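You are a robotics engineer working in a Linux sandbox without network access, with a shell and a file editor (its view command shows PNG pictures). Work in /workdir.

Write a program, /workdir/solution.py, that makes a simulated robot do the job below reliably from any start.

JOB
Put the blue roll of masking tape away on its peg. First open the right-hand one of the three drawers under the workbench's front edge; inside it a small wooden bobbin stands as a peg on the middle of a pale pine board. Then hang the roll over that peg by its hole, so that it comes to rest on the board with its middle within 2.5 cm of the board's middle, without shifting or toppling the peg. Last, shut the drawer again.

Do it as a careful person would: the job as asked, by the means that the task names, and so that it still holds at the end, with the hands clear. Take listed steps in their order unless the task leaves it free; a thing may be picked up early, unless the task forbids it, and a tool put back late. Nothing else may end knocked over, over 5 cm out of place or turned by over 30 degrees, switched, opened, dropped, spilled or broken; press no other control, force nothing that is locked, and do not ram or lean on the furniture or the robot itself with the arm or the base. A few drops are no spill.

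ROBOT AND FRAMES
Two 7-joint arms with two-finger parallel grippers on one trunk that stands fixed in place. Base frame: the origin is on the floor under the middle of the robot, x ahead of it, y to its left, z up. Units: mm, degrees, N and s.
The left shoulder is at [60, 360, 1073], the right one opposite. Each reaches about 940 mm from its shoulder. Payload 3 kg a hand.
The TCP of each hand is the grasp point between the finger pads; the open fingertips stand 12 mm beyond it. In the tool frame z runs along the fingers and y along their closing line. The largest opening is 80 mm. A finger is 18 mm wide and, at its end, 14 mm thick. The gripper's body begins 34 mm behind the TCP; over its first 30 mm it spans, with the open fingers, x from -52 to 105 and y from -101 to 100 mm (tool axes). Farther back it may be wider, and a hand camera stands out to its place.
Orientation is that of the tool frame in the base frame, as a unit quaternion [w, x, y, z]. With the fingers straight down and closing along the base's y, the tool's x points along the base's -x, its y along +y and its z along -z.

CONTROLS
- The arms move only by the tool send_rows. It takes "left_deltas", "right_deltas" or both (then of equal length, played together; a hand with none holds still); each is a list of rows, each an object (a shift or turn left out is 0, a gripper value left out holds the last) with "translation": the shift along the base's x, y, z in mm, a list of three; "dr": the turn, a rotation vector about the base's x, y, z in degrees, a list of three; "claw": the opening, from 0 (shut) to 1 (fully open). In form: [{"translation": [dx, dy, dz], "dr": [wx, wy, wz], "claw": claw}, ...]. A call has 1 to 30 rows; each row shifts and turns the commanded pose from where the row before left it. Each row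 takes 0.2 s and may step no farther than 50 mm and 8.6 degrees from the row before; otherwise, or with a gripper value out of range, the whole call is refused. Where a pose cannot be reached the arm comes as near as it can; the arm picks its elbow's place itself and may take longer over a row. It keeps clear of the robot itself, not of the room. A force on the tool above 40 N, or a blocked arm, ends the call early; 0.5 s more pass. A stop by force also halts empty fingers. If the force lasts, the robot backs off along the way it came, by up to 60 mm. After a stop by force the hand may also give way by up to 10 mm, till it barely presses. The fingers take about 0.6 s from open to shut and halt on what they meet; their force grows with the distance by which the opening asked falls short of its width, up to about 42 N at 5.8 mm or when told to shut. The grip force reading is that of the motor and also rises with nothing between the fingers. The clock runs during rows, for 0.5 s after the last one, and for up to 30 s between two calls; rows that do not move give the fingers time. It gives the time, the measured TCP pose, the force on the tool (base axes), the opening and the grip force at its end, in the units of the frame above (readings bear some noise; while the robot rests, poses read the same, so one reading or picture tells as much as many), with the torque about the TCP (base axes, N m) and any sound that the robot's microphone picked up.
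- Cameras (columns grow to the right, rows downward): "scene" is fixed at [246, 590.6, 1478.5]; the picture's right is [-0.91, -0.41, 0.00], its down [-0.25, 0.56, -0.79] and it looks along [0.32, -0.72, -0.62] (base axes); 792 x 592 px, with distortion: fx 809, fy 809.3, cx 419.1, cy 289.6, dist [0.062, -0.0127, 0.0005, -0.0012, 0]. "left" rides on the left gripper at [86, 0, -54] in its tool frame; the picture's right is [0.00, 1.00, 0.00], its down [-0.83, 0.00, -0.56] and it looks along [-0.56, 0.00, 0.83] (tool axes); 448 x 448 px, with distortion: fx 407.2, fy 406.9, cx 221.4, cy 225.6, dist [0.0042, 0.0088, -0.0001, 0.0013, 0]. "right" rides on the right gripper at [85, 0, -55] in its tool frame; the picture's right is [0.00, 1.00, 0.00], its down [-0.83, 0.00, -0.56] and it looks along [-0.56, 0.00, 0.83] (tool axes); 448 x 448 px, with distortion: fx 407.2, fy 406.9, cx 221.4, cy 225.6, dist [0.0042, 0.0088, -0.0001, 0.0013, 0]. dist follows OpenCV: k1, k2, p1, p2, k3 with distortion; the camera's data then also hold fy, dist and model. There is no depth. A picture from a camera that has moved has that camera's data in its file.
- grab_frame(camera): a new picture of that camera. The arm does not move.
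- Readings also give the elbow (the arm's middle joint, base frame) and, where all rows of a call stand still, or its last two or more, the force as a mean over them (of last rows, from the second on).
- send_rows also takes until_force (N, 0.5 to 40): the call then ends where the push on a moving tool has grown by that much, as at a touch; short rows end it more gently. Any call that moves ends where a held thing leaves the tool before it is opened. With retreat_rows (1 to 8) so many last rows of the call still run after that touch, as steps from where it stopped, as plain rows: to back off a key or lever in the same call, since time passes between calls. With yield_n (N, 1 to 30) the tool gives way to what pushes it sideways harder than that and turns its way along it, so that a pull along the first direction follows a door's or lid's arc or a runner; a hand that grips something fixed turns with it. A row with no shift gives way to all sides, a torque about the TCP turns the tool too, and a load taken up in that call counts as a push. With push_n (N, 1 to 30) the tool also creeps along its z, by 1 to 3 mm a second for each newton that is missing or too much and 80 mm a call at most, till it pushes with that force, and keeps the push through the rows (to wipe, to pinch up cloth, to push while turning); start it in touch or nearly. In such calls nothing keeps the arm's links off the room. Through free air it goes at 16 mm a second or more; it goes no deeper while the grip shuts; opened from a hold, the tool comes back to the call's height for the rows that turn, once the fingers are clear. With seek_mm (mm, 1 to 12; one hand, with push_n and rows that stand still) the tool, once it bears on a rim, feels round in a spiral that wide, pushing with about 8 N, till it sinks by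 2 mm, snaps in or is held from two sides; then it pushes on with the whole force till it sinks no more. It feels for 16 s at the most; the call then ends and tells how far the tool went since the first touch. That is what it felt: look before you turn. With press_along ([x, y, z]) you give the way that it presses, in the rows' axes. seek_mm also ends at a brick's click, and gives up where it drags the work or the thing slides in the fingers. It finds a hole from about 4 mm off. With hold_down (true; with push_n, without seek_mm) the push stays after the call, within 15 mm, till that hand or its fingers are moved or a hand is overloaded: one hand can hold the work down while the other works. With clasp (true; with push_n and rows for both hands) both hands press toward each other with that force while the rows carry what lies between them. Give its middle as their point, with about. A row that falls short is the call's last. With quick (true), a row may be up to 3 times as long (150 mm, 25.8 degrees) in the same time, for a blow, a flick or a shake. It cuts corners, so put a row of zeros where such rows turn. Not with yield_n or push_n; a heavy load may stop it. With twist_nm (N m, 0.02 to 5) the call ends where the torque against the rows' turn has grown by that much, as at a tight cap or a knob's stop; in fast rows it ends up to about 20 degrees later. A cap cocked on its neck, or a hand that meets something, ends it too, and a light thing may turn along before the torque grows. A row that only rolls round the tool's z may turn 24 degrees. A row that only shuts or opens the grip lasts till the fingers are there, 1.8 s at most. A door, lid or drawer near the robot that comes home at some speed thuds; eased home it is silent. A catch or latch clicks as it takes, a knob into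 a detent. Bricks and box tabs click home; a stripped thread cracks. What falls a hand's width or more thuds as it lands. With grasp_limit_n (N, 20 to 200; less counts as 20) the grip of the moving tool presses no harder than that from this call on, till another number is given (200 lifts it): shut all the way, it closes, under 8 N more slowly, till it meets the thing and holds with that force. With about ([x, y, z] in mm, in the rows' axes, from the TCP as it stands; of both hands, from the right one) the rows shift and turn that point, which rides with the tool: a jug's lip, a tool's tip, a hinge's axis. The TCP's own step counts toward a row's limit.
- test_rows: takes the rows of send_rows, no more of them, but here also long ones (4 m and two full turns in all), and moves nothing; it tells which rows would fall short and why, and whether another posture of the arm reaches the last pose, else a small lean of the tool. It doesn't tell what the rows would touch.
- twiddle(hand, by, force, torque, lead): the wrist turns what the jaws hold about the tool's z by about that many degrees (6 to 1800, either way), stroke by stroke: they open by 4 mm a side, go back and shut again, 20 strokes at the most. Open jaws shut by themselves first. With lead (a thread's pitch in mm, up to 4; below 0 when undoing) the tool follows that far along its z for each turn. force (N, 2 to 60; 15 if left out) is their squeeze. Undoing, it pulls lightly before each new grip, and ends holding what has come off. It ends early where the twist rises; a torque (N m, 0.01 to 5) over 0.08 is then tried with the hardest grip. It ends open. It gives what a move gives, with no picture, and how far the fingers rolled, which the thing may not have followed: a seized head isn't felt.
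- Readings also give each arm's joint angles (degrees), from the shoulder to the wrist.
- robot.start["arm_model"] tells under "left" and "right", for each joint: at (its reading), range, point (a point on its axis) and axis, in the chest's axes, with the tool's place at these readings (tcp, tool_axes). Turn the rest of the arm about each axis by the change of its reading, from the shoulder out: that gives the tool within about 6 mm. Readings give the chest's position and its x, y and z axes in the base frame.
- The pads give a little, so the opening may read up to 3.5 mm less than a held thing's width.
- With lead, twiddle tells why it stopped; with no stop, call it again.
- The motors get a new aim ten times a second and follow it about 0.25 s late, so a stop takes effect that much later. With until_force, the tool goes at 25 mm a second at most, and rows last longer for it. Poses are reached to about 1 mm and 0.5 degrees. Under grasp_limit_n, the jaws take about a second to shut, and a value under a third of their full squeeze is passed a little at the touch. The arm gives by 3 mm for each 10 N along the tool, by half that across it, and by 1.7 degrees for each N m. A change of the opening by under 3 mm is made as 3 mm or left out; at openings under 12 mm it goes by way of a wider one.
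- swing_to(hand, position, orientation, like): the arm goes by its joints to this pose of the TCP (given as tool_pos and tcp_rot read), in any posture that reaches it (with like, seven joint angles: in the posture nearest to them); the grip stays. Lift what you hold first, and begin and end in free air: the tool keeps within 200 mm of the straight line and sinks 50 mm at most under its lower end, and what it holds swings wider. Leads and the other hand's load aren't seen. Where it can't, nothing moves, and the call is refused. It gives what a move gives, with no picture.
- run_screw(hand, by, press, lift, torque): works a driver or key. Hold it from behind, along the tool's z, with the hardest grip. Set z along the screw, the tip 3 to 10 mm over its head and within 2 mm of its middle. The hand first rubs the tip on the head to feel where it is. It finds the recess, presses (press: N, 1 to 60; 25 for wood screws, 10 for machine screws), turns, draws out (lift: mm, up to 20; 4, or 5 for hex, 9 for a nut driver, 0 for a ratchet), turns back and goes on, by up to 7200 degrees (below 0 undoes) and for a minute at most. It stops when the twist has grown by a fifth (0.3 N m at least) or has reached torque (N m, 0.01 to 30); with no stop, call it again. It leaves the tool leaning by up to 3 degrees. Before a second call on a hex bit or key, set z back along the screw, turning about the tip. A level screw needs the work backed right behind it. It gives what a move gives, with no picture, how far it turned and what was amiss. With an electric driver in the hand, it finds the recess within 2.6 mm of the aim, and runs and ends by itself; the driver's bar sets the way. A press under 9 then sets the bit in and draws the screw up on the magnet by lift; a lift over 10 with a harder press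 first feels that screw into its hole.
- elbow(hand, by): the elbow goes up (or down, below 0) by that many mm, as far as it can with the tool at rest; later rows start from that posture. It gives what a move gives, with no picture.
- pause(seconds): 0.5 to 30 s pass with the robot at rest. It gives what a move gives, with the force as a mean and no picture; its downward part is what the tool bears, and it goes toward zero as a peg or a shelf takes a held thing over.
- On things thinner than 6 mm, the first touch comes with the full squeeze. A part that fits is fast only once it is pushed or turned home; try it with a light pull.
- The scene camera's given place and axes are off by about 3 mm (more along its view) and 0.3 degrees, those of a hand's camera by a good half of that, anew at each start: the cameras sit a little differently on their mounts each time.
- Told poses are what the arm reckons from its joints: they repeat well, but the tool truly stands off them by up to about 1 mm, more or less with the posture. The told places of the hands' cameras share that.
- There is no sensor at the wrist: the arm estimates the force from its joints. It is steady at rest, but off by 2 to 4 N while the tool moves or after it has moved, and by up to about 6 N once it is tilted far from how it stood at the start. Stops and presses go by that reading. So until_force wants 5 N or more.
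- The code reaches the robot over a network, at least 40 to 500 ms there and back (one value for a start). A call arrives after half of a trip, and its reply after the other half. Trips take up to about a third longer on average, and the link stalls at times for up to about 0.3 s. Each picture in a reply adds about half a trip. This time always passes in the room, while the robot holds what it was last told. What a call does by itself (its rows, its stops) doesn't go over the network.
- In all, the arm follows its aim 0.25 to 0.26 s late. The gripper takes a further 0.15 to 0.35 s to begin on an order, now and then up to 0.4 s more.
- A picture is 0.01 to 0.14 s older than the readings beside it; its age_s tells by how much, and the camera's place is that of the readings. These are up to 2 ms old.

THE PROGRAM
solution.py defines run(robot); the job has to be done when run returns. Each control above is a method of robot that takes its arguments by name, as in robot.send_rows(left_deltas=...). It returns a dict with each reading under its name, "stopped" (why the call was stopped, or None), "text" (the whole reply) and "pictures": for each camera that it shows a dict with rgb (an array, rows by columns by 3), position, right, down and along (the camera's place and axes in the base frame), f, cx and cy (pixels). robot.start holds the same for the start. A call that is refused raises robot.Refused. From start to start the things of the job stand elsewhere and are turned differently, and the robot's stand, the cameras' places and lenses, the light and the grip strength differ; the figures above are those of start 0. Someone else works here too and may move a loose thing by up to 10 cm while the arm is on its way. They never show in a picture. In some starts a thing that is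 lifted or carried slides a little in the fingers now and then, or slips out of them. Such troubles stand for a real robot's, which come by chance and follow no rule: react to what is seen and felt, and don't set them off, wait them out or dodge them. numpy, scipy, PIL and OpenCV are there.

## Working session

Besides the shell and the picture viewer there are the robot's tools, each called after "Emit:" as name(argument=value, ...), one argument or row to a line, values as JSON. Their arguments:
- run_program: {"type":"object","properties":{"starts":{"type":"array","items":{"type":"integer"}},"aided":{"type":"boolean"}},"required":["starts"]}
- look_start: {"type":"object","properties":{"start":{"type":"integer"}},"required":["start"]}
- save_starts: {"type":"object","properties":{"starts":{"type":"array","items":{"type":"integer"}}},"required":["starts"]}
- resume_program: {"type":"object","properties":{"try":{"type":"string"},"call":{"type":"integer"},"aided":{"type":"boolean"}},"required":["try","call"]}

Start 0 reads:
clock: 0.0
left_tool_pos: [654.7, 126.0, 1144.6]
left_tcp_rot: [0.0, 0.001, 1.0, 0.0]
left_contact_force: [0.0, 0.0, 0.0]
left_torque: [0.0, 0.0, 0.0]
left_grip_width: 79.9
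left_gripper_force: 0.2
left_joint angles: [18.9, 14.4, 3.0, 88.8, -0.8, 76.8, 21.9]
left_elbow: [208.0, 305.1, 1358.9]
right_tool_pos: [482.8, -453.0, 1068.5]
right_tcp_rot: [0.0, 0.0, 1.0, 0.0]
right_contact_force: [0.0, 0.0, 0.0]
right_torque: [0.0, 0.0, 0.0]
right_grip_width: 79.9
right_gripper_force: 0.0
right_joint angles: [-12.6, -19.6, 0.2, 139.9, 0.0, 59.6, -12.5]
right_elbow: [33.3, -354.0, 1397.9]
chest position: [-0.1, 0.0, 1073.1]
chest axes: [[1.0, 0.0, 0.0], [0.0, 1.0, 0.0], [0.0, 0.0, 1.0]]
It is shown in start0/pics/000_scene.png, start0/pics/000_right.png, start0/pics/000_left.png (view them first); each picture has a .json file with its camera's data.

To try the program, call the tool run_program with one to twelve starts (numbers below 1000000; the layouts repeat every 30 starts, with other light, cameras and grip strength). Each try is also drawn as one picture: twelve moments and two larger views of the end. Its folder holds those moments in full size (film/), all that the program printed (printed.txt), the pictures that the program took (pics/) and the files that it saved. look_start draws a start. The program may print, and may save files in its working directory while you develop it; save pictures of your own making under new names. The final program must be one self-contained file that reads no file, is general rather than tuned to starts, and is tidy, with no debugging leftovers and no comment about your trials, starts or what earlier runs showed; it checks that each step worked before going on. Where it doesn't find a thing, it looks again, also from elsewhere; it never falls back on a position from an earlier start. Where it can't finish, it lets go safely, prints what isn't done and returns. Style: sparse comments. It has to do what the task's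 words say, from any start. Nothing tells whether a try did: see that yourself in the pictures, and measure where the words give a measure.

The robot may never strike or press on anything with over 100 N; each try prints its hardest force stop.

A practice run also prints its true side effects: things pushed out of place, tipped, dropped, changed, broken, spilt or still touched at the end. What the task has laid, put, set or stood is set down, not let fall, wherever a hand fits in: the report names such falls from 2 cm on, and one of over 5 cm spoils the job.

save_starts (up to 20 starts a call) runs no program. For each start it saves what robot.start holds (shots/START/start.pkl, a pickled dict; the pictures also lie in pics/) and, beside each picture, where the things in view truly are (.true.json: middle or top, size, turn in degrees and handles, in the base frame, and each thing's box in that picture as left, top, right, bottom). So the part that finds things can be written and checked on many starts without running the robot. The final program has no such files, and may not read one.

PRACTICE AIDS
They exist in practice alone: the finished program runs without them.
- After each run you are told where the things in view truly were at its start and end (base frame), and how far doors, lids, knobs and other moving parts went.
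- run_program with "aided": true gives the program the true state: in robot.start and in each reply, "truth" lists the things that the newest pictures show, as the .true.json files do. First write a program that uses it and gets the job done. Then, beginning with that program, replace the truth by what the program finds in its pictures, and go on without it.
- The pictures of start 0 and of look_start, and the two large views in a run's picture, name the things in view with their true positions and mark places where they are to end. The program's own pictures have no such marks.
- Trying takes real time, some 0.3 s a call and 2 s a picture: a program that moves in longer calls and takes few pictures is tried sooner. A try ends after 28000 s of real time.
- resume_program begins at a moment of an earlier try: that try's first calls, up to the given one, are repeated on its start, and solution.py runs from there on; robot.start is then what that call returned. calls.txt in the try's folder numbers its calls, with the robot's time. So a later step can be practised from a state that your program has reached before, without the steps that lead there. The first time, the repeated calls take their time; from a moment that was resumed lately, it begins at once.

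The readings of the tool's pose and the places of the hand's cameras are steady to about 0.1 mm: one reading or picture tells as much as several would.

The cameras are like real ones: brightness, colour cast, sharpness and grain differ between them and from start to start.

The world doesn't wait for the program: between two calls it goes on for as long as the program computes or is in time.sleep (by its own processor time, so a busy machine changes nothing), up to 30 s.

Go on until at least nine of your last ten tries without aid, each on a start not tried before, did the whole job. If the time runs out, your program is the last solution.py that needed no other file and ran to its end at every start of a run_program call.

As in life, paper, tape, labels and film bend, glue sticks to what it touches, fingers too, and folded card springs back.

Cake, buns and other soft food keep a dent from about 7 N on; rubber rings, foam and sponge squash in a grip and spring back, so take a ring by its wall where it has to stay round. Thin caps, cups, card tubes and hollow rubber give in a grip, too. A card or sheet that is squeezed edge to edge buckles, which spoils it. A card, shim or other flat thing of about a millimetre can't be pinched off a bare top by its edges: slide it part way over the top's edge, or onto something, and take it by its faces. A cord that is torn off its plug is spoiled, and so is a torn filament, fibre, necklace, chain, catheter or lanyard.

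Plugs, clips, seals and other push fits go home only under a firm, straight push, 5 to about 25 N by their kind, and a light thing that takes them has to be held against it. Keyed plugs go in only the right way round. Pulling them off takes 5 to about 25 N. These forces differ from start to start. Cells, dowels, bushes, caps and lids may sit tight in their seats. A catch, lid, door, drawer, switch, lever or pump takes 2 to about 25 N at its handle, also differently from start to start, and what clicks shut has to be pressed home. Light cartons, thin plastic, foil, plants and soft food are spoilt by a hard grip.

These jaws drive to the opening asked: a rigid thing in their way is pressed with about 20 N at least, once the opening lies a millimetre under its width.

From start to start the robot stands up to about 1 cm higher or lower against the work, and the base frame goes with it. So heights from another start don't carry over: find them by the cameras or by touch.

```bash
cd /workdir; ls -laR . | head -50; cat start0/pics/*.json; python3 -V; nproc; free -g
```

```text
.:
total 16
drwxr-xr-x  4 agent agent 4096 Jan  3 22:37 .
drwxr-xr-x 22 root  root  4096 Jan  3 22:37 ..
drwxr-xr-x  2 agent agent 4096 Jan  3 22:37 pics
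drwxr-xr-x  3 agent agent 4096 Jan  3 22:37 start0

./pics:
total 8
drwxr-xr-x 2 agent agent 4096 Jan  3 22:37 .
drwxr-xr-x 4 agent agent 4096 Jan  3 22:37 ..

./start0:
total 12
drwxr-xr-x 3 agent agent 4096 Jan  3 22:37 .
drwxr-xr-x 4 agent agent 4096 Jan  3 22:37 ..
drwxr-xr-x 2 agent agent 4096 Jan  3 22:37 pics

./start0/pics:
total 1132
drwxr-xr-x 2 agent agent   4096 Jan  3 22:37 .
drwxr-xr-x 3 agent agent   4096 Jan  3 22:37 ..
-rw-r--r-- 1 agent agent    272 Jan  1  1970 000_left.json
-rw-r--r-- 1 agent agent 269652 Jan  1  1970 000_left.png
-rw-r--r-- 1 agent agent    273 Jan  1  1970 000_right.json
-rw-r--r-- 1 agent agent 280109 Jan  1  1970 000_right.png
-rw-r--r-- 1 agent agent    272 Jan  1  1970 000_scene.json
-rw-r--r-- 1 agent agent 584495 Jan  1  1970 000_scene.png
{"position": [567.0, 127.7, 1199.9], "right": [0.0019, 1.0, 0.0005], "down": [0.8269, -0.0019, 0.5625], "along": [0.5625, -0.0006, -0.8269], "f": 407.2, "cx": 221.4, "cy": 225.6, "fy": 406.9, "dist": [0.0042, 0.0088, -0.0001, 0.0013, 0], "model": "radial", "age_s": 0.026}{"position": [397.0, -453.2, 1124.2], "right": [-0.0009, 1.0, -0.0005], "down": [0.8271, 0.0011, 0.5621], "along": [0.5621, 0.0001, -0.8271], "f": 407.2, "cx": 221.4, "cy": 225.6, "fy": 406.9, "dist": [0.0042, 0.0088, -0.0001, 0.0013, 0], "model": "radial", "age_s": 0.045}{"position": [246.0, 590.6, 1478.5], "right": [-0.913, -0.4079, 0.0], "down": [-0.2522, 0.5645, -0.786], "along": [0.3206, -0.7176, -0.6182], "f": 809.0, "cx": 419.1, "cy": 289.6, "fy": 809.3, "dist": [0.062, -0.0127, 0.0005, -0.0012, 0], "model": "radial", "age_s": 0.09}Python 3.13.15
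2
               total        used        free      shared  buff/cache   available
Mem:               3           0           3           0           0           3
Swap:              0           0           0
```

View /workdir/start0/pics/000_scene.png

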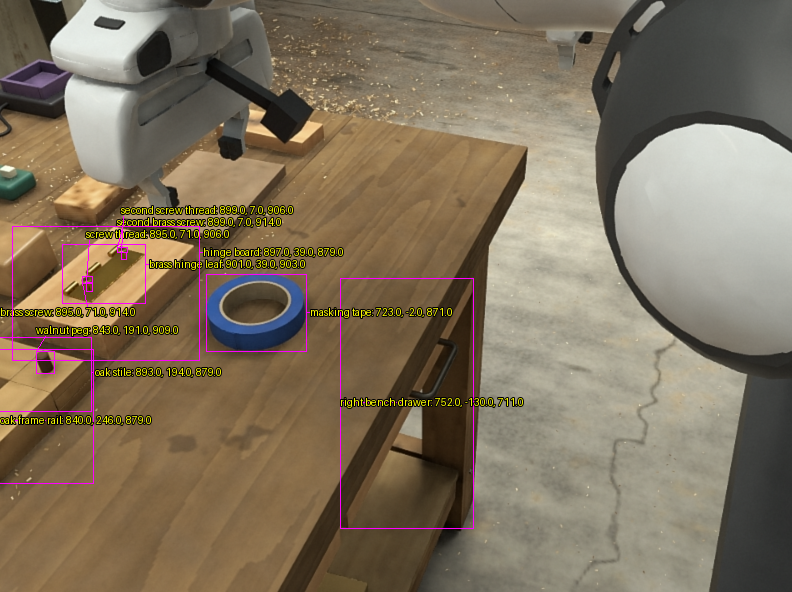

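View /workdir/start0/pics/000_right.png

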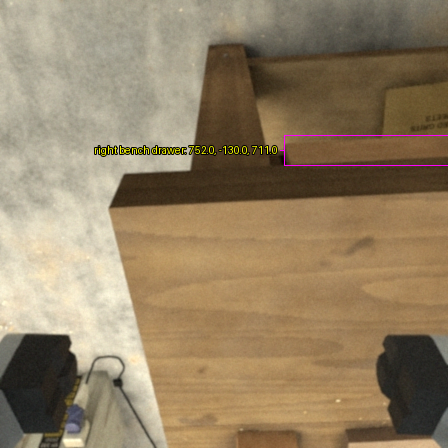

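View /workdir/start0/pics/000_left.png

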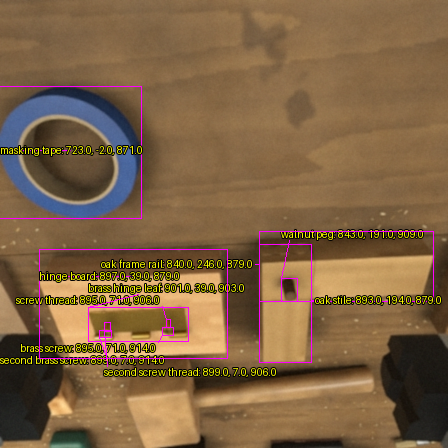

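Emit:
save_starts(
  starts=[0,1,2,3,4,5,6,7,8,9,10,11,12,13,14,15],
)

```text
shots/0: start.pkl, pics/000_scene.true.json, pics/000_right.true.json, pics/000_left.true.json
shots/1: start.pkl, pics/000_scene.true.json, pics/000_right.true.json, pics/000_left.true.json
shots/2: start.pkl, pics/000_scene.true.json, pics/000_right.true.json, pics/000_left.true.json
shots/3: start.pkl, pics/000_scene.true.json, pics/000_right.true.json, pics/000_left.true.json
shots/4: start.pkl, pics/000_scene.true.json, pics/000_right.true.json, pics/000_left.true.json
shots/5: start.pkl, pics/000_scene.true.json, pics/000_right.true.json, pics/000_left.true.json
shots/6: start.pkl, pics/000_scene.true.json, pics/000_right.true.json, pics/000_left.true.json
shots/7: start.pkl, pics/000_scene.true.json, pics/000_right.true.json, pics/000_left.true.json
shots/8: start.pkl, pics/000_scene.true.json, pics/000_right.true.json, pics/000_left.true.json
shots/9: start.pkl, pics/000_scene.true.json, pics/000_right.true.json, pics/000_left.true.json
shots/10: start.pkl, pics/000_scene.true.json, pics/000_right.true.json, pics/000_left.true.json
shots/11: start.pkl, pics/000_scene.true.json, pics/000_right.true.json, pics/000_left.true.json
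shots/12: start.pkl, pics/000_scene.true.json, pics/000_right.true.json, pics/000_left.true.json
shots/13: start.pkl, pics/000_scene.true.json, pics/000_right.true.json, pics/000_left.true.json
shots/14: start.pkl, pics/000_scene.true.json, pics/000_right.true.json, pics/000_left.true.json
shots/15: start.pkl, pics/000_scene.true.json, pics/000_right.true.json, pics/000_left.true.json
```

```bash
cd /workdir; ls shots/0/pics; cat shots/0/pics/000_scene.true.json; echo; cat shots/0/pics/000_right.true.json; echo; python3 -c "
import pickle
d=pickle.load(open('shots/0/start.pkl','rb'))
for k,v in d.items():
    if k=='pictures':
        for c,p in v.items(): print(c,{a:(b if a!='rgb' else b.shape) for a,b in p.items()})
    else: print(k,repr(v))
"
```

```text
000_left.json
000_left.png
000_left.true.json
000_right.json
000_right.png
000_right.true.json
000_scene.json
000_scene.png
000_scene.true.json
{"time_s": 0.0, "things": [{"name": "right bench drawer", "centre": [752.0, -130.0, 711.0], "handles": [[538.0, -143.0, 721.0]], "moves": "slides", "axis": [-1.0, -0.06, 0.0], "now": 0.0, "shut_open": [0.0, 359.0], "box": [340, 278, 473, 528]}, {"name": "masking tape", "centre": [723.0, -2.0, 871.0], "size": [112.0, 112.0, 25.0], "yaw": -172.0, "tilt": 0, "foot_top_z": [859.0, 884.0], "box": [206, 274, 306, 351]}, {"name": "walnut peg", "centre": [843.0, 191.0, 909.0], "moves": "slides", "axis": [0.0, 0.0, -1.0], "now": 0.0, "shut_open": [0.0, 22.0], "box": [36, 351, 54, 373]}, {"name": "brass screw", "centre": [895.0, 71.0, 914.0], "moves": "turns", "axis": [0.0, 0.0, -1.0], "pivot": [895.0, 71.0, 900.0], "now": 0.0, "shut_open": [0.0, 2160.0], "box": [82, 276, 92, 283]}, {"name": "screw thread", "centre": [895.0, 71.0, 906.0], "moves": "slides", "axis": [0.0, 0.0, -1.0],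 "now": 0.0, "shut_open": [0.0, 12.0], "box": [86, 282, 92, 291]}, {"name": "oak frame rail", "centre": [840.0, 246.0, 879.0], "size": [160.0, 50.0, 40.0], "yaw": -87.0, "tilt": 0, "foot_top_z": [859.0, 899.0], "box": [-2, 349, 93, 483]}, {"name": "second brass screw", "centre": [899.0, 7.0, 914.0], "moves": "turns", "axis": [0.0, 0.0, -1.0], "pivot": [899.0, 7.0, 900.0], "now": 0.0, "shut_open": [0.0, 2160.0], "box": [117, 247, 127, 252]}, {"name": "brass hinge leaf", "centre": [901.0, 39.0, 903.0], "size": [100.0, 39.0, 8.0], "yaw": -87.0, "tilt": 0, "foot_top_z": [899.0, 907.0], "box": [62, 244, 145, 303]}, {"name": "second screw thread", "centre": [899.0, 7.0, 906.0], "moves": "slides", "axis": [0.0, 0.0, -1.0], "now": 0.0, "shut_open": [0.0, 12.0], "box": [121, 252, 126, 259]}, {"name": "hinge board", "centre": [897.0, 39.0, 879.0], "size": [180.0, 120.0, 40.0], "yaw": -87.0, "tilt": 0, "foot_top_z": [859.0, 899.0], "box": [12, 226, 199, 360]}, {"name": "oak stile", "centre": [893.0, 194.0, 879.0], "size": [49.0, 150.0, 40.0], "yaw": -87.0, "tilt": 0, "foot_top_z": [859.0, 899.0], "box": [-1, 337, 91, 411]}]}
{"time_s": 0.0, "things": [{"name": "right bench drawer", "centre": [752.0, -130.0, 711.0], "handles": [[538.0, -143.0, 721.0]], "moves": "slides", "axis": [-1.0, -0.06, 0.0], "now": 0.0, "shut_open": [0.0, 359.0], "box": [284, 135, 449, 165]}, {"name": "masking tape", "centre": [723.0, -2.0, 871.0], "size": [112.0, 112.0, 25.0], "yaw": -172.0, "tilt": 0, "foot_top_z": [859.0, 884.0]}, {"name": "walnut peg", "centre": [843.0, 191.0, 909.0], "moves": "slides", "axis": [0.0, 0.0, -1.0], "now": 0.0, "shut_open": [0.0, 22.0]}, {"name": "brass screw", "centre": [895.0, 71.0, 914.0], "moves": "turns", "axis": [0.0, 0.0, -1.0], "pivot": [895.0, 71.0, 900.0], "now": 0.0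, "shut_open": [0.0, 2160.0]}, {"name": "screw thread", "centre": [895.0, 71.0, 906.0], "moves": "slides", "axis": [0.0, 0.0, -1.0], "now": 0.0, "shut_open": [0.0, 12.0]}, {"name": "oak frame rail", "centre": [840.0, 246.0, 879.0], "size": [160.0, 50.0, 40.0], "yaw": -87.0, "tilt": 0, "foot_top_z": [859.0, 899.0]}, {"name": "second brass screw", "centre": [899.0, 7.0, 914.0], "moves": "turns", "axis": [0.0, 0.0, -1.0], "pivot": [899.0, 7.0, 900.0], "now": 0.0, "shut_open": [0.0, 2160.0]}, {"name": "brass hinge leaf", "centre": [901.0, 39.0, 903.0], "size": [100.0, 39.0, 8.0], "yaw": -87.0, "tilt": 0, "foot_top_z": [899.0, 907.0]}, {"name": "second screw thread", "centre": [899.0, 7.0, 906.0], "moves": "slides", "axis": [0.0, 0.0, -1.0], "now": 0.0, "shut_open": [0.0, 12.0]}, {"name": "hinge board", "centre": [897.0, 39.0, 879.0], "size": [180.0, 120.0, 40.0], "yaw": -87.0, "tilt": 0, "foot_top_z": [859.0, 899.0]}, {"name": "oak stile", "centre": [893.0, 194.0, 879.0], "size": [49.0, 150.0, 40.0], "yaw": -87.0, "tilt": 0, "foot_top_z": [859.0, 899.0]}]}
stopped None
text 'clock: 0.0\nleft_tool_pos: [654.7, 126.0, 1144.6]\nleft_tcp_rot: [0.0, 0.001, 1.0, 0.0]\nleft_contact_force: [0.0, 0.0, 0.0]\nleft_torque: [0.0, 0.0, 0.0]\nleft_grip_width: 79.9\nleft_gripper_force: 0.2\nleft_joint angles: [18.9, 14.4, 3.0, 88.8, -0.8, 76.8, 21.9]\nleft_elbow: [208.0, 305.1, 1358.9]\nright_tool_pos: [482.8, -453.0, 1068.5]\nright_tcp_rot: [0.0, 0.0, 1.0, 0.0]\nright_contact_force: [0.0, 0.0, 0.0]\nright_torque: [0.0, 0.0, 0.0]\nright_grip_width: 79.9\nright_gripper_force: 0.0\nright_joint angles: [-12.6, -19.6, 0.2, 139.9, 0.0, 59.6, -12.5]\nright_elbow: [33.3, -354.0, 1397.9]\nchest position: [-0.1, 0.0, 1073.1]\nchest axes: [[1.0, 0.0, 0.0], [0.0, 1.0, 0.0], [0.0, 0.0, 1.0]]'
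clock 0.0
left_tool_pos [654.7, 126.0, 1144.6]
left_tcp_rot [0.0, 0.001, 1.0, 0.0]
left_contact_force [0.0, 0.0, 0.0]
left_torque [0.0, 0.0, 0.0]
left_grip_width 79.9
left_gripper_force 0.2
left_joint angles [18.9, 14.4, 3.0, 88.8, -0.8, 76.8, 21.9]
left_elbow [208.0, 305.1, 1358.9]
right_tool_pos [482.8, -453.0, 1068.5]
right_tcp_rot [0.0, 0.0, 1.0, 0.0]
right_contact_force [0.0, 0.0, 0.0]
right_torque [0.0, 0.0, 0.0]
right_grip_width 79.9
right_gripper_force 0.0
right_joint angles [-12.6, -19.6, 0.2, 139.9, 0.0, 59.6, -12.5]
right_elbow [33.3, -354.0, 1397.9]
chest position [-0.1, 0.0, 1073.1]
chest axes [[1.0, 0.0, 0.0], [0.0, 1.0, 0.0], [0.0, 0.0, 1.0]]
scene {'position': array([ 246. ,  590.6, 1478.5]), 'right': array([-0.913 , -0.4079,  0.    ]), 'down': array([-0.2522,  0.5645, -0.786 ]), 'along': array([ 0.3206, -0.7176, -0.6182]), 'f': 809.0, 'cx': 419.1, 'cy': 289.6, 'fy': 809.3, 'dist': array([ 0.062 , -0.0127,  0.0005, -0.0012,  0.    ]), 'model': 'radial', 'age_s': 0.09, 'rgb': (592, 792, 3)}
right {'position': array([ 397. , -453.2, 1124.2]), 'right': array([-9.e-04,  1.e+00, -5.e-04]), 'down': array([0.8271, 0.0011, 0.5621]), 'along': array([ 5.621e-01,  1.000e-04, -8.271e-01]), 'f': 407.2, 'cx': 221.4, 'cy': 225.6, 'fy': 406.9, 'dist': array([ 0.0042,  0.0088, -0.0001,  0.0013,  0.    ]), 'model': 'radial', 'age_s': 0.045, 'rgb': (448, 448, 3)}
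left {'position': array([ 567. ,  127.7, 1199.9]), 'right': array([1.9e-03, 1.0e+00, 5.0e-04]), 'down': array([ 0.8269, -0.0019,  0.5625]), 'along': array([ 5.625e-01, -6.000e-04, -8.269e-01]), 'f': 407.2, 'cx': 221.4, 'cy': 225.6, 'fy': 406.9, 'dist': array([ 0.0042,  0.0088, -0.0001,  0.0013,  0.    ]), 'model': 'radial', 'age_s': 0.026, 'rgb': (448, 448, 3)}
arm_model {'left': {'at': [18.85, 14.4, 3.05, 88.77, -0.83, 76.84, 21.88], 'range': [[-164.0, 164.0], [-99.0, 99.0], [-164.0, 164.0], [6.0, 174.0], [-164.0, 164.0], [-33.0, 179.0], [-209.0, 119.0]], 'point': [[60.0, 360.0, 0.0], [60.0, 360.0, 0.0], [134.4, 334.6, 306.1], [208.5, 304.7, 285.6], [573.0, 158.7, 278.6], [573.0, 158.7, 278.6], [654.7, 125.9, 171.6]], 'axis': [[0.0, 0.0, -1.0], [0.3231, 0.9464, 0.0], [-0.2353, 0.0803, -0.9686], [0.3714, 0.9284, -0.0132], [-0.903, 0.3645, 0.2275], [0.3745, 0.9272, 0.0009], [-0.0005, -0.0008, 1.0]], 'slides': [False, False, False, False, False, False, False], 'tcp': [654.7, 126.0, 71.6], 'tool_axes': [[-1.0, 0.0019, -0.0005], [0.0019, 1.0, 0.0008], [0.0005, 0.0008, -1.0]]}, 'right': {'at': [-12.6, -19.55, 0.19, 139.93, 0.05, 59.63, -12.47], 'range': [[-164.0, 164.0], [-99.0, 99.0], [-164.0, 164.0], [6.0, 174.0], [-164.0, 164.0], [-33.0, 179.0], [-209.0, 119.0]], 'point': [[60.0, -360.0, 0.0], [60.0, -360.0, 0.0], [-43.2, -336.9, 297.8], [32.7, -353.6, 325.4], [397.0, -433.9, 202.4], [397.0, -433.9, 202.4], [482.9, -452.9, 95.4]], 'axis': [[0.0, 0.0, 1.0], [0.2181, 0.9759, 0.0], [-0.3266, 0.073, 0.9423], [0.215, 0.9766, -0.0011], [0.8424, -0.186, -0.5057], [0.2154, 0.9765, -0.0004], [-0.0003, -0.0003, -1.0]], 'slides': [False, False, False, False, False, False, False], 'tcp': [482.8, -453.0, -4.6], 'tool_axes': [[-1.0, -0.0006, 0.0003], [-0.0006, 1.0, -0.0003], [-0.0003, -0.0003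, -1.0]]}}
```

```bash
cd /workdir; cat > montage.py <<'E'
import sys,cv2,numpy as np
def mont(files,out,cols,scale=1.0,labels=None):
    ims=[]
    for i,f in enumerate(files):
        im=cv2.imread(f) if isinstance(f,str) else f.copy()
        im=cv2.resize(im,None,fx=scale,fy=scale,interpolation=cv2.INTER_AREA)
        t=labels[i] if labels else (f[-40:] if isinstance(f,str) else str(i))
        cv2.putText(im,t,(4,14),0,0.45,(0,255,255),1)
        ims.append(im)
    h=max(i.shape[0] for i in ims);w=max(i.shape[1] for i in ims)
    rows=(len(ims)+cols-1)//cols
    M=np.zeros((rows*h,cols*w,3),np.uint8)
    for k,im in enumerate(ims):
        M[k//cols*h:k//cols*h+im.shape[0],k%cols*w:k%cols*w+im.shape[1]]=im
    cv2.imwrite(out,M)
if __name__=='__main__':
    mont(sys.argv[4:],sys.argv[1],int(sys.argv[2]),float(sys.argv[3]))
E
mkdir -p v; python3 montage.py v/scene16.png 4 0.6 $(for i in $(seq 0 15); do echo shots/$i/pics/000_scene.png; done)
```

```text
(no output)
```

View /workdir/v/scene16.png

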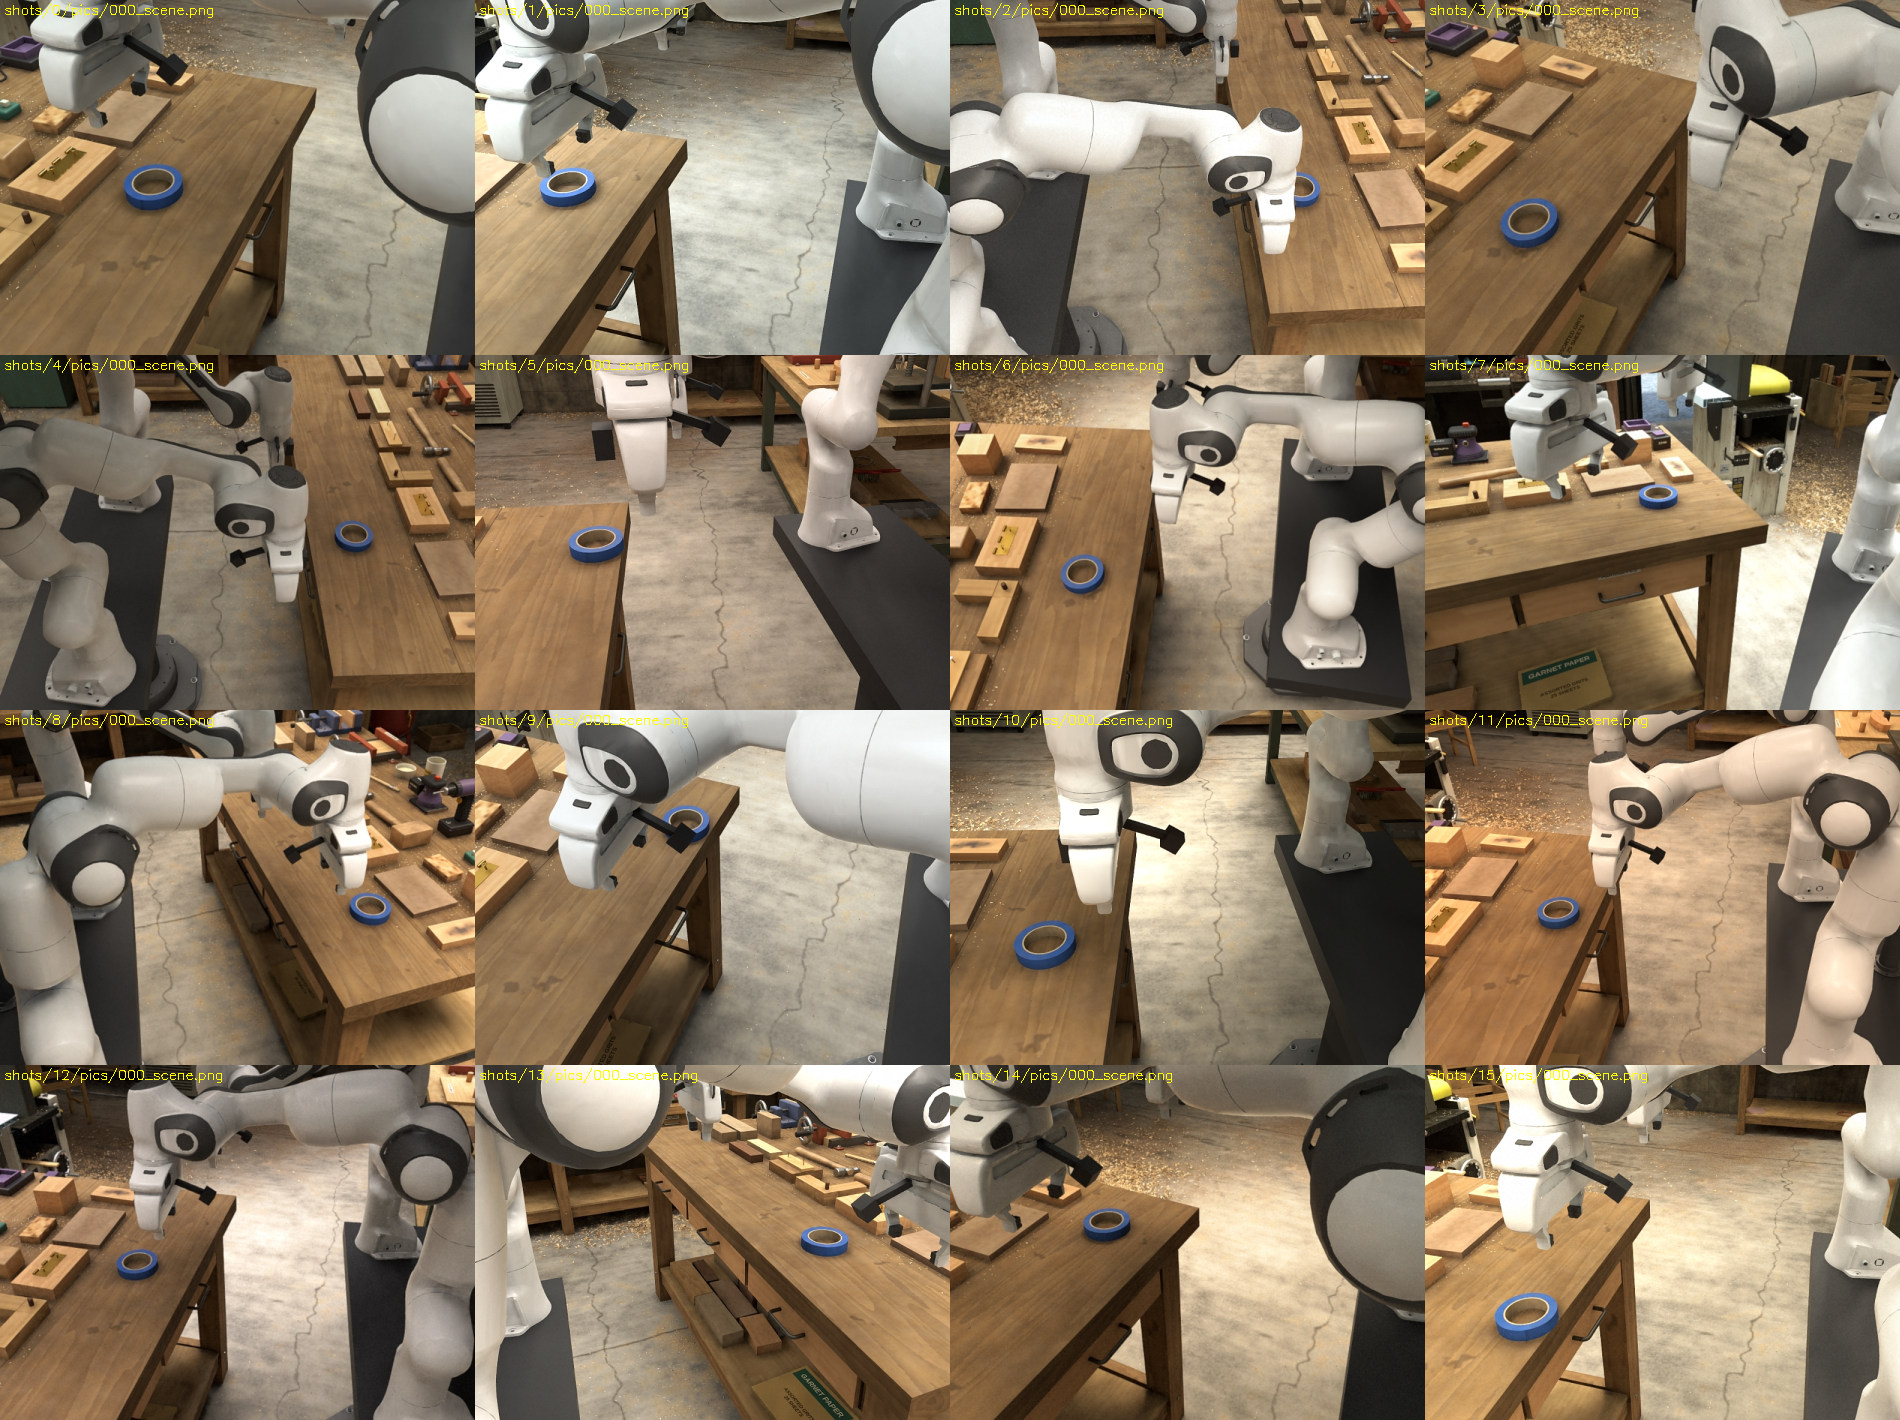

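```bash
cd /workdir; cat > summ.py <<'E'
import json,pickle,glob,sys
names=set()
for s in sorted(int(p.split('/')[1]) for p in glob.glob('shots/*')):
    d=pickle.load(open(f'shots/{s}/start.pkl','rb'))
    T={t['name']:t for t in json.load(open(f'shots/{s}/pics/000_scene.true.json'))['things']}
    names|=set(T)
    print(s,'L',d['left_tool_pos'],'R',d['right_tool_pos'],'cam',d['pictures']['scene']['position'],d['pictures']['scene']['along'],d['pictures']['scene']['f'],d['chest position'])
    for n,t in T.items():
        if 'drawer' in n: print('    ',n,t['centre'],t.get('handles'),t.get('axis'),t.get('shut_open'),t['now'],t.get('box'))
        if 'tape' in n: print('    ',n,t['centre'],t['size'],t['foot_top_z'],t['tilt'],t.get('box'))
print(names)
E
python3 summ.py
```

```text
0 L [654.7, 126.0, 1144.6] R [482.8, -453.0, 1068.5] cam [ 246.   590.6 1478.5] [ 0.3206 -0.7176 -0.6182] 809.0 [-0.1, 0.0, 1073.1]
     right bench drawer [752.0, -130.0, 711.0] [[538.0, -143.0, 721.0]] [-1.0, -0.06, 0.0] [0.0, 359.0] 0.0 [340, 278, 473, 528]
     masking tape [723.0, -2.0, 871.0] [112.0, 112.0, 25.0] [859.0, 884.0] 0 [206, 274, 306, 351]
1 L [536.9, 168.4, 1144.1] R [551.6, -258.9, 1170.1] cam [ 161.2  654.2 1481.5] [ 0.2403 -0.8007 -0.5488] 809.0 [0.0, 0.1, 1073.0]
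     right bench drawer [780.0, 41.0, 722.0] [[566.0, 36.0, 731.0]] [-1.0, -0.02, 0.0] [0.0, 359.0] 0.0 [133, 352, 301, 601]
     masking tape [735.0, -73.0, 882.0] [112.0, 112.0, 25.0] [869.0, 894.0] 0 [107, 280, 202, 345]
2 L [594.6, 335.7, 1095.2] R [651.9, -217.7, 1066.7] cam [ 490.9 -852.  1850.3] [ 0.0292  0.7139 -0.6997] 809.0 [0.1, -0.1, 1073.0]
     right bench drawer [878.0, 108.0, 707.0] [[664.0, 103.0, 717.0]] [-1.0, -0.02, 0.0] [0.0, 359.0] 0.0 [484, 337, 502, 389]
     masking tape [806.0, 72.0, 867.0] [112.0, 112.0, 25.0] [855.0, 880.0] 0 [573, 287, 617, 346]
3 L [333.5, 41.4, 1142.0] R [483.8, -392.2, 1108.4] cam [ 215.6  535.  1609.9] [ 0.2554 -0.6602 -0.7063] 766.6 [-0.1, 0.0, 1072.9]
     right bench drawer [781.0, -170.0, 706.0] [[567.0, -156.0, 715.0]] [-1.0, 0.06, 0.0] [0.0, 359.0] 0.0 [257, 250, 416, 487]
     masking tape [723.0, 74.0, 866.0] [112.0, 112.0, 25.0] [853.0, 878.0] 0 [125, 330, 224, 413]
4 L [520.9, 93.4, 1065.9] R [500.7, -348.9, 1088.1] cam [  406.3 -1047.   1911.4] [ 0.0305  0.7165 -0.6969] 809.0 [-0.2, 0.2, 1072.7]
     right bench drawer [843.0, -59.0, 704.0] [[629.0, -59.0, 714.0]] [-1.0, 0.0, 0.0] [0.0, 359.0] 0.0 [507, 355, 525, 406]
     masking tape [765.0, -4.0, 864.0] [112.0, 112.0, 25.0] [852.0, 877.0] 0 [557, 276, 622, 329]
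5 L [562.8, 167.7, 1169.9] R [471.2, -289.0, 1104.2] cam [ 585.8  729.6 1424.9] [-0.1929 -0.8529 -0.4851] 809.0 [-0.1, -0.2, 1072.9]
     right bench drawer [838.0, -45.0, 721.0] [[625.0, -23.0, 731.0]] [-0.99, 0.1, 0.0] [0.0, 359.0] 0.0 [229, 462, 252, 537]
     masking tape [658.0, -205.0, 881.0] [112.0, 112.0, 25.0] [869.0, 894.0] 0 [156, 285, 249, 347]
6 L [426.0, 298.4, 1157.6] R [512.9, -142.3, 1089.4] cam [ 253.5 1043.5 1967.3] [ 0.1007 -0.6375 -0.7639] 809.0 [0.1, -0.2, 1072.9]
     right bench drawer [776.0, 108.0, 722.0] [[563.0, 87.0, 732.0]] [-1.0, -0.1, 0.0] [0.0, 359.0] 0.0 [327, 287, 342, 335]
     masking tape [686.0, 342.0, 882.0] [112.0, 112.0, 25.0] [870.0, 895.0] 0 [184, 332, 258, 399]
7 L [531.2, 211.0, 1140.1] R [540.1, -226.5, 1149.8] cam [ 134.3  692.9 1412.6] [ 0.3523 -0.7787 -0.5192] 680.9 [-0.0, -0.2, 1073.2]
     right bench drawer [737.0, -134.0, 713.0] [[588.0, 20.0, 723.0]] [-0.69, 0.72, 0.0] [0.0, 359.0] 0.0 [156, 334, 469, 452]
     masking tape [626.0, -257.0, 873.0] [112.0, 112.0, 25.0] [861.0, 886.0] 0 [357, 216, 421, 258]
8 L [566.3, 240.4, 1100.2] R [624.1, -197.1, 1157.1] cam [ 271.7 -961.1 1766.8] [ 0.1776  0.7742 -0.6075] 809.0 [-0.1, 0.1, 1073.0]
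     right bench drawer [815.0, 102.0, 714.0] [[603.0, 82.0, 723.0]] [-1.0, -0.1, 0.0] [0.0, 359.0] 0.0 [441, 299, 547, 489]
     masking tape [833.0, -17.0, 874.0] [112.0, 112.0, 25.0] [861.0, 886.0] 0 [582, 305, 652, 359]
9 L [620.8, 183.3, 1145.7] R [469.5, -336.2, 1162.9] cam [ 316.9  612.  1632.5] [ 0.2258 -0.6473 -0.728 ] 809.0 [0.1, -0.1, 1073.0]
     right bench drawer [873.0, -33.0, 709.0] [[660.0, -23.0, 719.0]] [-1.0, 0.05, 0.0] [0.0, 359.0] 0.0 [224, 249, 386, 517]
     masking tape [711.0, -219.0, 869.0] [112.0, 112.0, 25.0] [857.0, 882.0] 0 [313, 159, 391, 221]
10 L [593.7, 277.6, 1127.6] R [629.7, -269.8, 1139.7] cam [ 506.7  830.2 1523.6] [-0.0653 -0.8078 -0.5858] 797.5 [0.2, 0.1, 1072.9]
     right bench drawer [825.0, 35.0, 712.0] [[611.0, 41.0, 722.0]] [-1.0, 0.03, 0.0] [0.0, 359.0] 0.0 [284, 396, 303, 463]
     masking tape [753.0, 116.0, 872.0] [112.0, 112.0, 25.0] [860.0, 885.0] 0 [106, 351, 211, 433]
11 L [538.9, 190.4, 1099.9] R [652.1, -202.1, 1133.9] cam [ 266.9 1068.3 1724.8] [ 0.1318 -0.806  -0.5771] 809.0 [-0.1, 0.1, 1073.1]
     right bench drawer [871.0, 22.0, 716.0] [[658.0, 22.0, 725.0]] [-1.0, 0.0, 0.0] [0.0, 359.0] 0.0 [228, 313, 314, 511]
     masking tape [755.0, 74.0, 876.0] [112.0, 112.0, 25.0] [863.0, 888.0] 0 [187, 311, 258, 366]
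12 L [602.0, 237.8, 1164.3] R [585.0, -236.8, 1096.4] cam [ 321.6 1071.  1701.5] [ 0.099  -0.8255 -0.5557] 809.0 [-0.1, 0.2, 1073.1]
     right bench drawer [814.0, -60.0, 710.0] [[602.0, -37.0, 720.0]] [-0.99, 0.11, 0.0] [0.0, 359.0] 0.0 [268, 312, 360, 502]
     masking tape [771.0, 18.0, 870.0] [112.0, 112.0, 25.0] [858.0, 883.0] 0 [194, 307, 264, 359]
13 L [492.3, 288.7, 1156.3] R [660.5, -214.8, 1095.5] cam [ 192.9 -708.1 1412.5] [ 0.3054  0.8404 -0.4478] 809.0 [-0.0, 0.0, 1073.0]
     right bench drawer [837.0, 132.0, 717.0] [[623.0, 119.0, 727.0]] [-1.0, -0.06, 0.0] [0.0, 359.0] 0.0 [455, 330, 650, 573]
     masking tape [779.0, 205.0, 877.0] [112.0, 112.0, 25.0] [864.0, 889.0] 0 [543, 270, 623, 320]
14 L [624.9, 187.7, 1178.1] R [628.3, -297.5, 1163.1] cam [ 215.6  624.6 1501.5] [ 0.2876 -0.7678 -0.5724] 771.4 [0.2, 0.1, 1072.9]
     right bench drawer [852.0, 7.0, 720.0] [[639.0, 28.0, 730.0]] [-1.0, 0.1, 0.0] [0.0, 359.0] 0.0 [113, 343, 352, 602]
     masking tape [776.0, -195.0, 881.0] [112.0, 112.0, 25.0] [868.0, 893.0] 0 [222, 239, 301, 295]
15 L [556.0, 315.7, 1140.5] R [555.9, -119.0, 1143.9] cam [ 241.6  864.4 1472.2] [ 0.2233 -0.8356 -0.5019] 809.0 [-0.1, 0.0, 1073.0]
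     right bench drawer [854.0, 66.0, 722.0] [[640.0, 69.0, 731.0]] [-1.0, 0.01, 0.0] [0.0, 359.0] 0.0 [160, 326, 328, 590]
     masking tape [696.0, 240.0, 882.0] [112.0, 112.0, 25.0] [869.0, 894.0] 0 [116, 379, 223, 461]
{'second screw thread', 'oak stile', 'hinge board', 'masking tape', 'second brass screw', 'brass hinge leaf', 'walnut peg', 'oak frame rail', 'brass screw', 'right bench drawer', 'screw thread', 'pencilled beech rail', 'cherry panel'}
```

Emit:
save_starts(
  starts=[16,17,18,19,20,21,22,23,24,25,26,27,28,29],
)

```text
shots/16: start.pkl, pics/000_scene.true.json, pics/000_right.true.json, pics/000_left.true.json
shots/17: start.pkl, pics/000_scene.true.json, pics/000_right.true.json, pics/000_left.true.json
shots/18: start.pkl, pics/000_scene.true.json, pics/000_right.true.json, pics/000_left.true.json
shots/19: start.pkl, pics/000_scene.true.json, pics/000_right.true.json, pics/000_left.true.json
shots/20: start.pkl, pics/000_scene.true.json, pics/000_right.true.json, pics/000_left.true.json
shots/21: start.pkl, pics/000_scene.true.json, pics/000_right.true.json, pics/000_left.true.json
shots/22: start.pkl, pics/000_scene.true.json, pics/000_right.true.json, pics/000_left.true.json
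shots/23: start.pkl, pics/000_scene.true.json, pics/000_right.true.json, pics/000_left.true.json
shots/24: start.pkl, pics/000_scene.true.json, pics/000_right.true.json, pics/000_left.true.json
shots/25: start.pkl, pics/000_scene.true.json, pics/000_right.true.json, pics/000_left.true.json
shots/26: start.pkl, pics/000_scene.true.json, pics/000_right.true.json, pics/000_left.true.json
shots/27: start.pkl, pics/000_scene.true.json, pics/000_right.true.json, pics/000_left.true.json
shots/28: start.pkl, pics/000_scene.true.json, pics/000_right.true.json, pics/000_left.true.json
shots/29: start.pkl, pics/000_scene.true.json, pics/000_right.true.json, pics/000_left.true.json
```

```bash
cd /workdir; python3 summ.py | tail -43; python3 montage.py v/scene16b.png 4 0.6 $(for i in $(seq 16 29); do echo shots/$i/pics/000_scene.png; done)
```

```text
16 L [498.4, 320.2, 1093.7] R [652.9, -248.6, 1166.1] cam [ 592.5 -809.8 1475.4] [-0.0269  0.8559 -0.5164] 737.1 [-0.1, 0.1, 1073.0]
     right bench drawer [900.0, 139.0, 719.0] [[688.0, 114.0, 729.0]] [-0.99, -0.11, 0.0] [0.0, 359.0] 0.0 [494, 334, 559, 540]
     masking tape [889.0, 5.0, 880.0] [112.0, 112.0, 25.0] [867.0, 892.0] 0 [620, 333, 712, 399]
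17 L [486.2, 192.0, 1076.3] R [632.3, -278.2, 1127.4] cam [ 672.8  663.9 1566.5] [-0.054  -0.6789 -0.7322] 755.7 [-0.0, -0.0, 1072.8]
     right bench drawer [926.0, -12.0, 708.0] [[713.0, -20.0, 718.0]] [-1.0, -0.04, 0.0] [0.0, 359.0] 0.0 [350, 316, 357, 377]
     masking tape [897.0, 135.0, 868.0] [112.0, 112.0, 25.0] [856.0, 881.0] 0 [126, 333, 235, 428]
18 L [567.0, 333.3, 1149.7] R [519.4, -146.1, 1158.7] cam [ 354.5 -816.  1882.7] [ 0.0803  0.6992 -0.7104] 809.0 [-0.0, -0.0, 1073.0]
     right bench drawer [846.0, 110.0, 722.0] [[633.0, 92.0, 732.0]] [-1.0, -0.08, 0.0] [0.0, 359.0] 0.0 [510, 343, 581, 494]
     masking tape [727.0, 88.0, 882.0] [112.0, 112.0, 25.0] [869.0, 894.0] 0 [548, 279, 617, 337]
19 L [647.5, 220.6, 1127.5] R [591.0, -316.8, 1113.8] cam [ 230.6 -760.5 1454.4] [ 0.2883  0.8144 -0.5036] 711.3 [-0.1, 0.1, 1073.1]
     right bench drawer [812.0, 42.0, 719.0] [[598.0, 48.0, 729.0]] [-1.0, 0.03, 0.0] [0.0, 359.0] 0.0 [437, 323, 568, 544]
     masking tape [798.0, -113.0, 880.0] [112.0, 112.0, 25.0] [867.0, 892.0] 0 [607, 335, 696, 398]
20 L [554.5, 210.3, 1059.6] R [523.3, -206.3, 1146.7] cam [ 536.6 -675.6 1620. ] [-0.1066  0.7519 -0.6506] 809.0 [-0.0, -0.1, 1073.1]
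     right bench drawer [840.0, 0.0, 703.0] [[626.0, -9.0, 713.0]] [-1.0, -0.04, 0.0] [0.0, 359.0] 0.0 [549, 453, 563, 529]
     masking tape [694.0, 236.0, 863.0] [112.0, 112.0, 25.0] [850.0, 875.0] 0 [576, 257, 659, 322]
21 L [566.3, 201.9, 1102.9] R [566.5, -308.0, 1052.0] cam [ 226.7  743.8 1494.6] [ 0.2693 -0.7766 -0.5695] 809.0 [-0.2, -0.1, 1073.0]
     right bench drawer [817.0, -32.0, 703.0] [[604.0, -12.0, 713.0]] [-1.0, 0.09, 0.0] [0.0, 359.0] 0.0 [201, 295, 392, 549]
     masking tape [685.0, 22.0, 863.0] [112.0, 112.0, 25.0] [851.0, 876.0] 0 [218, 287, 308, 356]
22 L [565.3, 186.2, 1110.5] R [539.7, -273.4, 1163.2] cam [ 189.8 -784.6 1421.4] [ 0.3537  0.7953 -0.4923] 809.0 [-0.1, 0.0, 1073.2]
     right bench drawer [791.0, 6.0, 714.0] [[577.0, 7.0, 724.0]] [-1.0, 0.0, 0.0] [0.0, 359.0] 0.0 [396, 313, 570, 561]
     masking tape [724.0, 47.0, 875.0] [112.0, 112.0, 25.0] [862.0, 887.0] 0 [485, 257, 568, 313]
23 L [568.0, 393.6, 1127.7] R [653.9, -125.4, 1119.9] cam [ 234.6 -616.7 1464.7] [ 0.3127  0.7572 -0.5735] 809.0 [0.1, -0.1, 1073.0]
     right bench drawer [844.0, 340.0, 714.0] [[695.0, 187.0, 724.0]] [-0.7, -0.71, 0.0] [0.0, 359.0] 0.0 [364, 272, 684, 401]
     masking tape [759.0, 311.0, 875.0] [112.0, 112.0, 25.0] [862.0, 887.0] 0 [472, 186, 548, 237]
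24 L [452.8, 301.1, 1156.1] R [650.7, -156.6, 1122.9] cam [   26.  -1186.7  1998.1] [ 0.273   0.7473 -0.6058] 809.0 [0.1, 0.1, 1073.0]
     right bench drawer [759.0, 220.0, 713.0] [[596.0, 80.0, 723.0]] [-0.76, -0.65, 0.0] [0.0, 359.0] 0.0 [382, 306, 573, 404]
     masking tape [631.0, 278.0, 873.0] [112.0, 112.0, 25.0] [861.0, 886.0] 0 [423, 241, 471, 277]
25 L [546.3, 336.9, 1101.5] R [502.4, -142.1, 1113.5] cam [ 343.6 -696.1 1481.3] [ 0.0771  0.8237 -0.5617] 809.0 [-0.1, 0.0, 1072.8]
     right bench drawer [820.0, 13.0, 712.0] [[607.0, 32.0, 722.0]] [-1.0, 0.09, 0.0] [0.0, 359.0] 0.0 [556, 357, 618, 600]
     masking tape [684.0, 168.0, 873.0] [112.0, 112.0, 25.0] [860.0, 885.0] 0 [568, 260, 652, 321]
26 L [598.7, 176.6, 1058.6] R [478.4, -225.7, 1156.5] cam [ 708.4 1071.2 1667. ] [-0.2229 -0.7978 -0.5601] 809.0 [-0.0, 0.0, 1073.1]
     right bench drawer [821.0, -144.0, 707.0] [[663.0, 0.0, 716.0]] [-0.74, 0.68, 0.0] [0.0, 359.0] 0.0 [153, 310, 337, 516]
     masking tape [686.0, -200.0, 867.0] [112.0, 112.0, 25.0] [854.0, 879.0] 0 [210, 249, 276, 294]
27 L [517.9, 201.0, 1119.1] R [578.0, -217.1, 1151.6] cam [ 202.4 -702.4 1581.4] [ 0.2264  0.7618 -0.6069] 808.4 [-0.0, -0.1, 1072.9]
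     right bench drawer [827.0, 59.0, 707.0] [[613.0, 68.0, 717.0]] [-1.0, 0.04, 0.0] [0.0, 359.0] 0.0 [502, 305, 639, 561]
     masking tape [774.0, 50.0, 867.0] [112.0, 112.0, 25.0] [855.0, 880.0] 0 [613, 284, 698, 348]
28 L [542.4, 275.9, 1107.3] R [647.8, -181.5, 1104.0] cam [ 453.6 1087.8 1706.3] [ 0.0252 -0.8168 -0.5763] 809.0 [0.1, -0.1, 1073.1]
     right bench drawer [862.0, 45.0, 710.0] [[648.0, 46.0, 720.0]] [-1.0, 0.01, 0.0] [0.0, 359.0] 0.0 [315, 389, 335, 438]
     masking tape [780.0, 67.0, 870.0] [112.0, 112.0, 25.0] [857.0, 882.0] 0 [204, 325, 276, 382]
29 L [567.3, 334.1, 1139.0] R [522.6, -166.3, 1117.3] cam [ 733.3  763.1 1433.6] [-0.2017 -0.8049 -0.5581] 764.9 [0.0, -0.2, 1073.1]
     right bench drawer [966.0, -76.0, 714.0] [[799.0, 57.0, 724.0]] [-0.78, 0.62, 0.0] [0.0, 359.0] 0.0 [35, 331, 305, 604]
     masking tape [776.0, -102.0, 874.0] [112.0, 112.0, 25.0] [862.0, 887.0] 0 [173, 262, 266, 327]
{'screw thread', 'second screw thread', 'brass hinge leaf', 'second brass screw', 'brass screw', 'right bench drawer', 'pencilled beech rail', 'walnut peg', 'oak frame rail', 'oak stile', 'cherry panel', 'masking tape', 'hinge board'}
```

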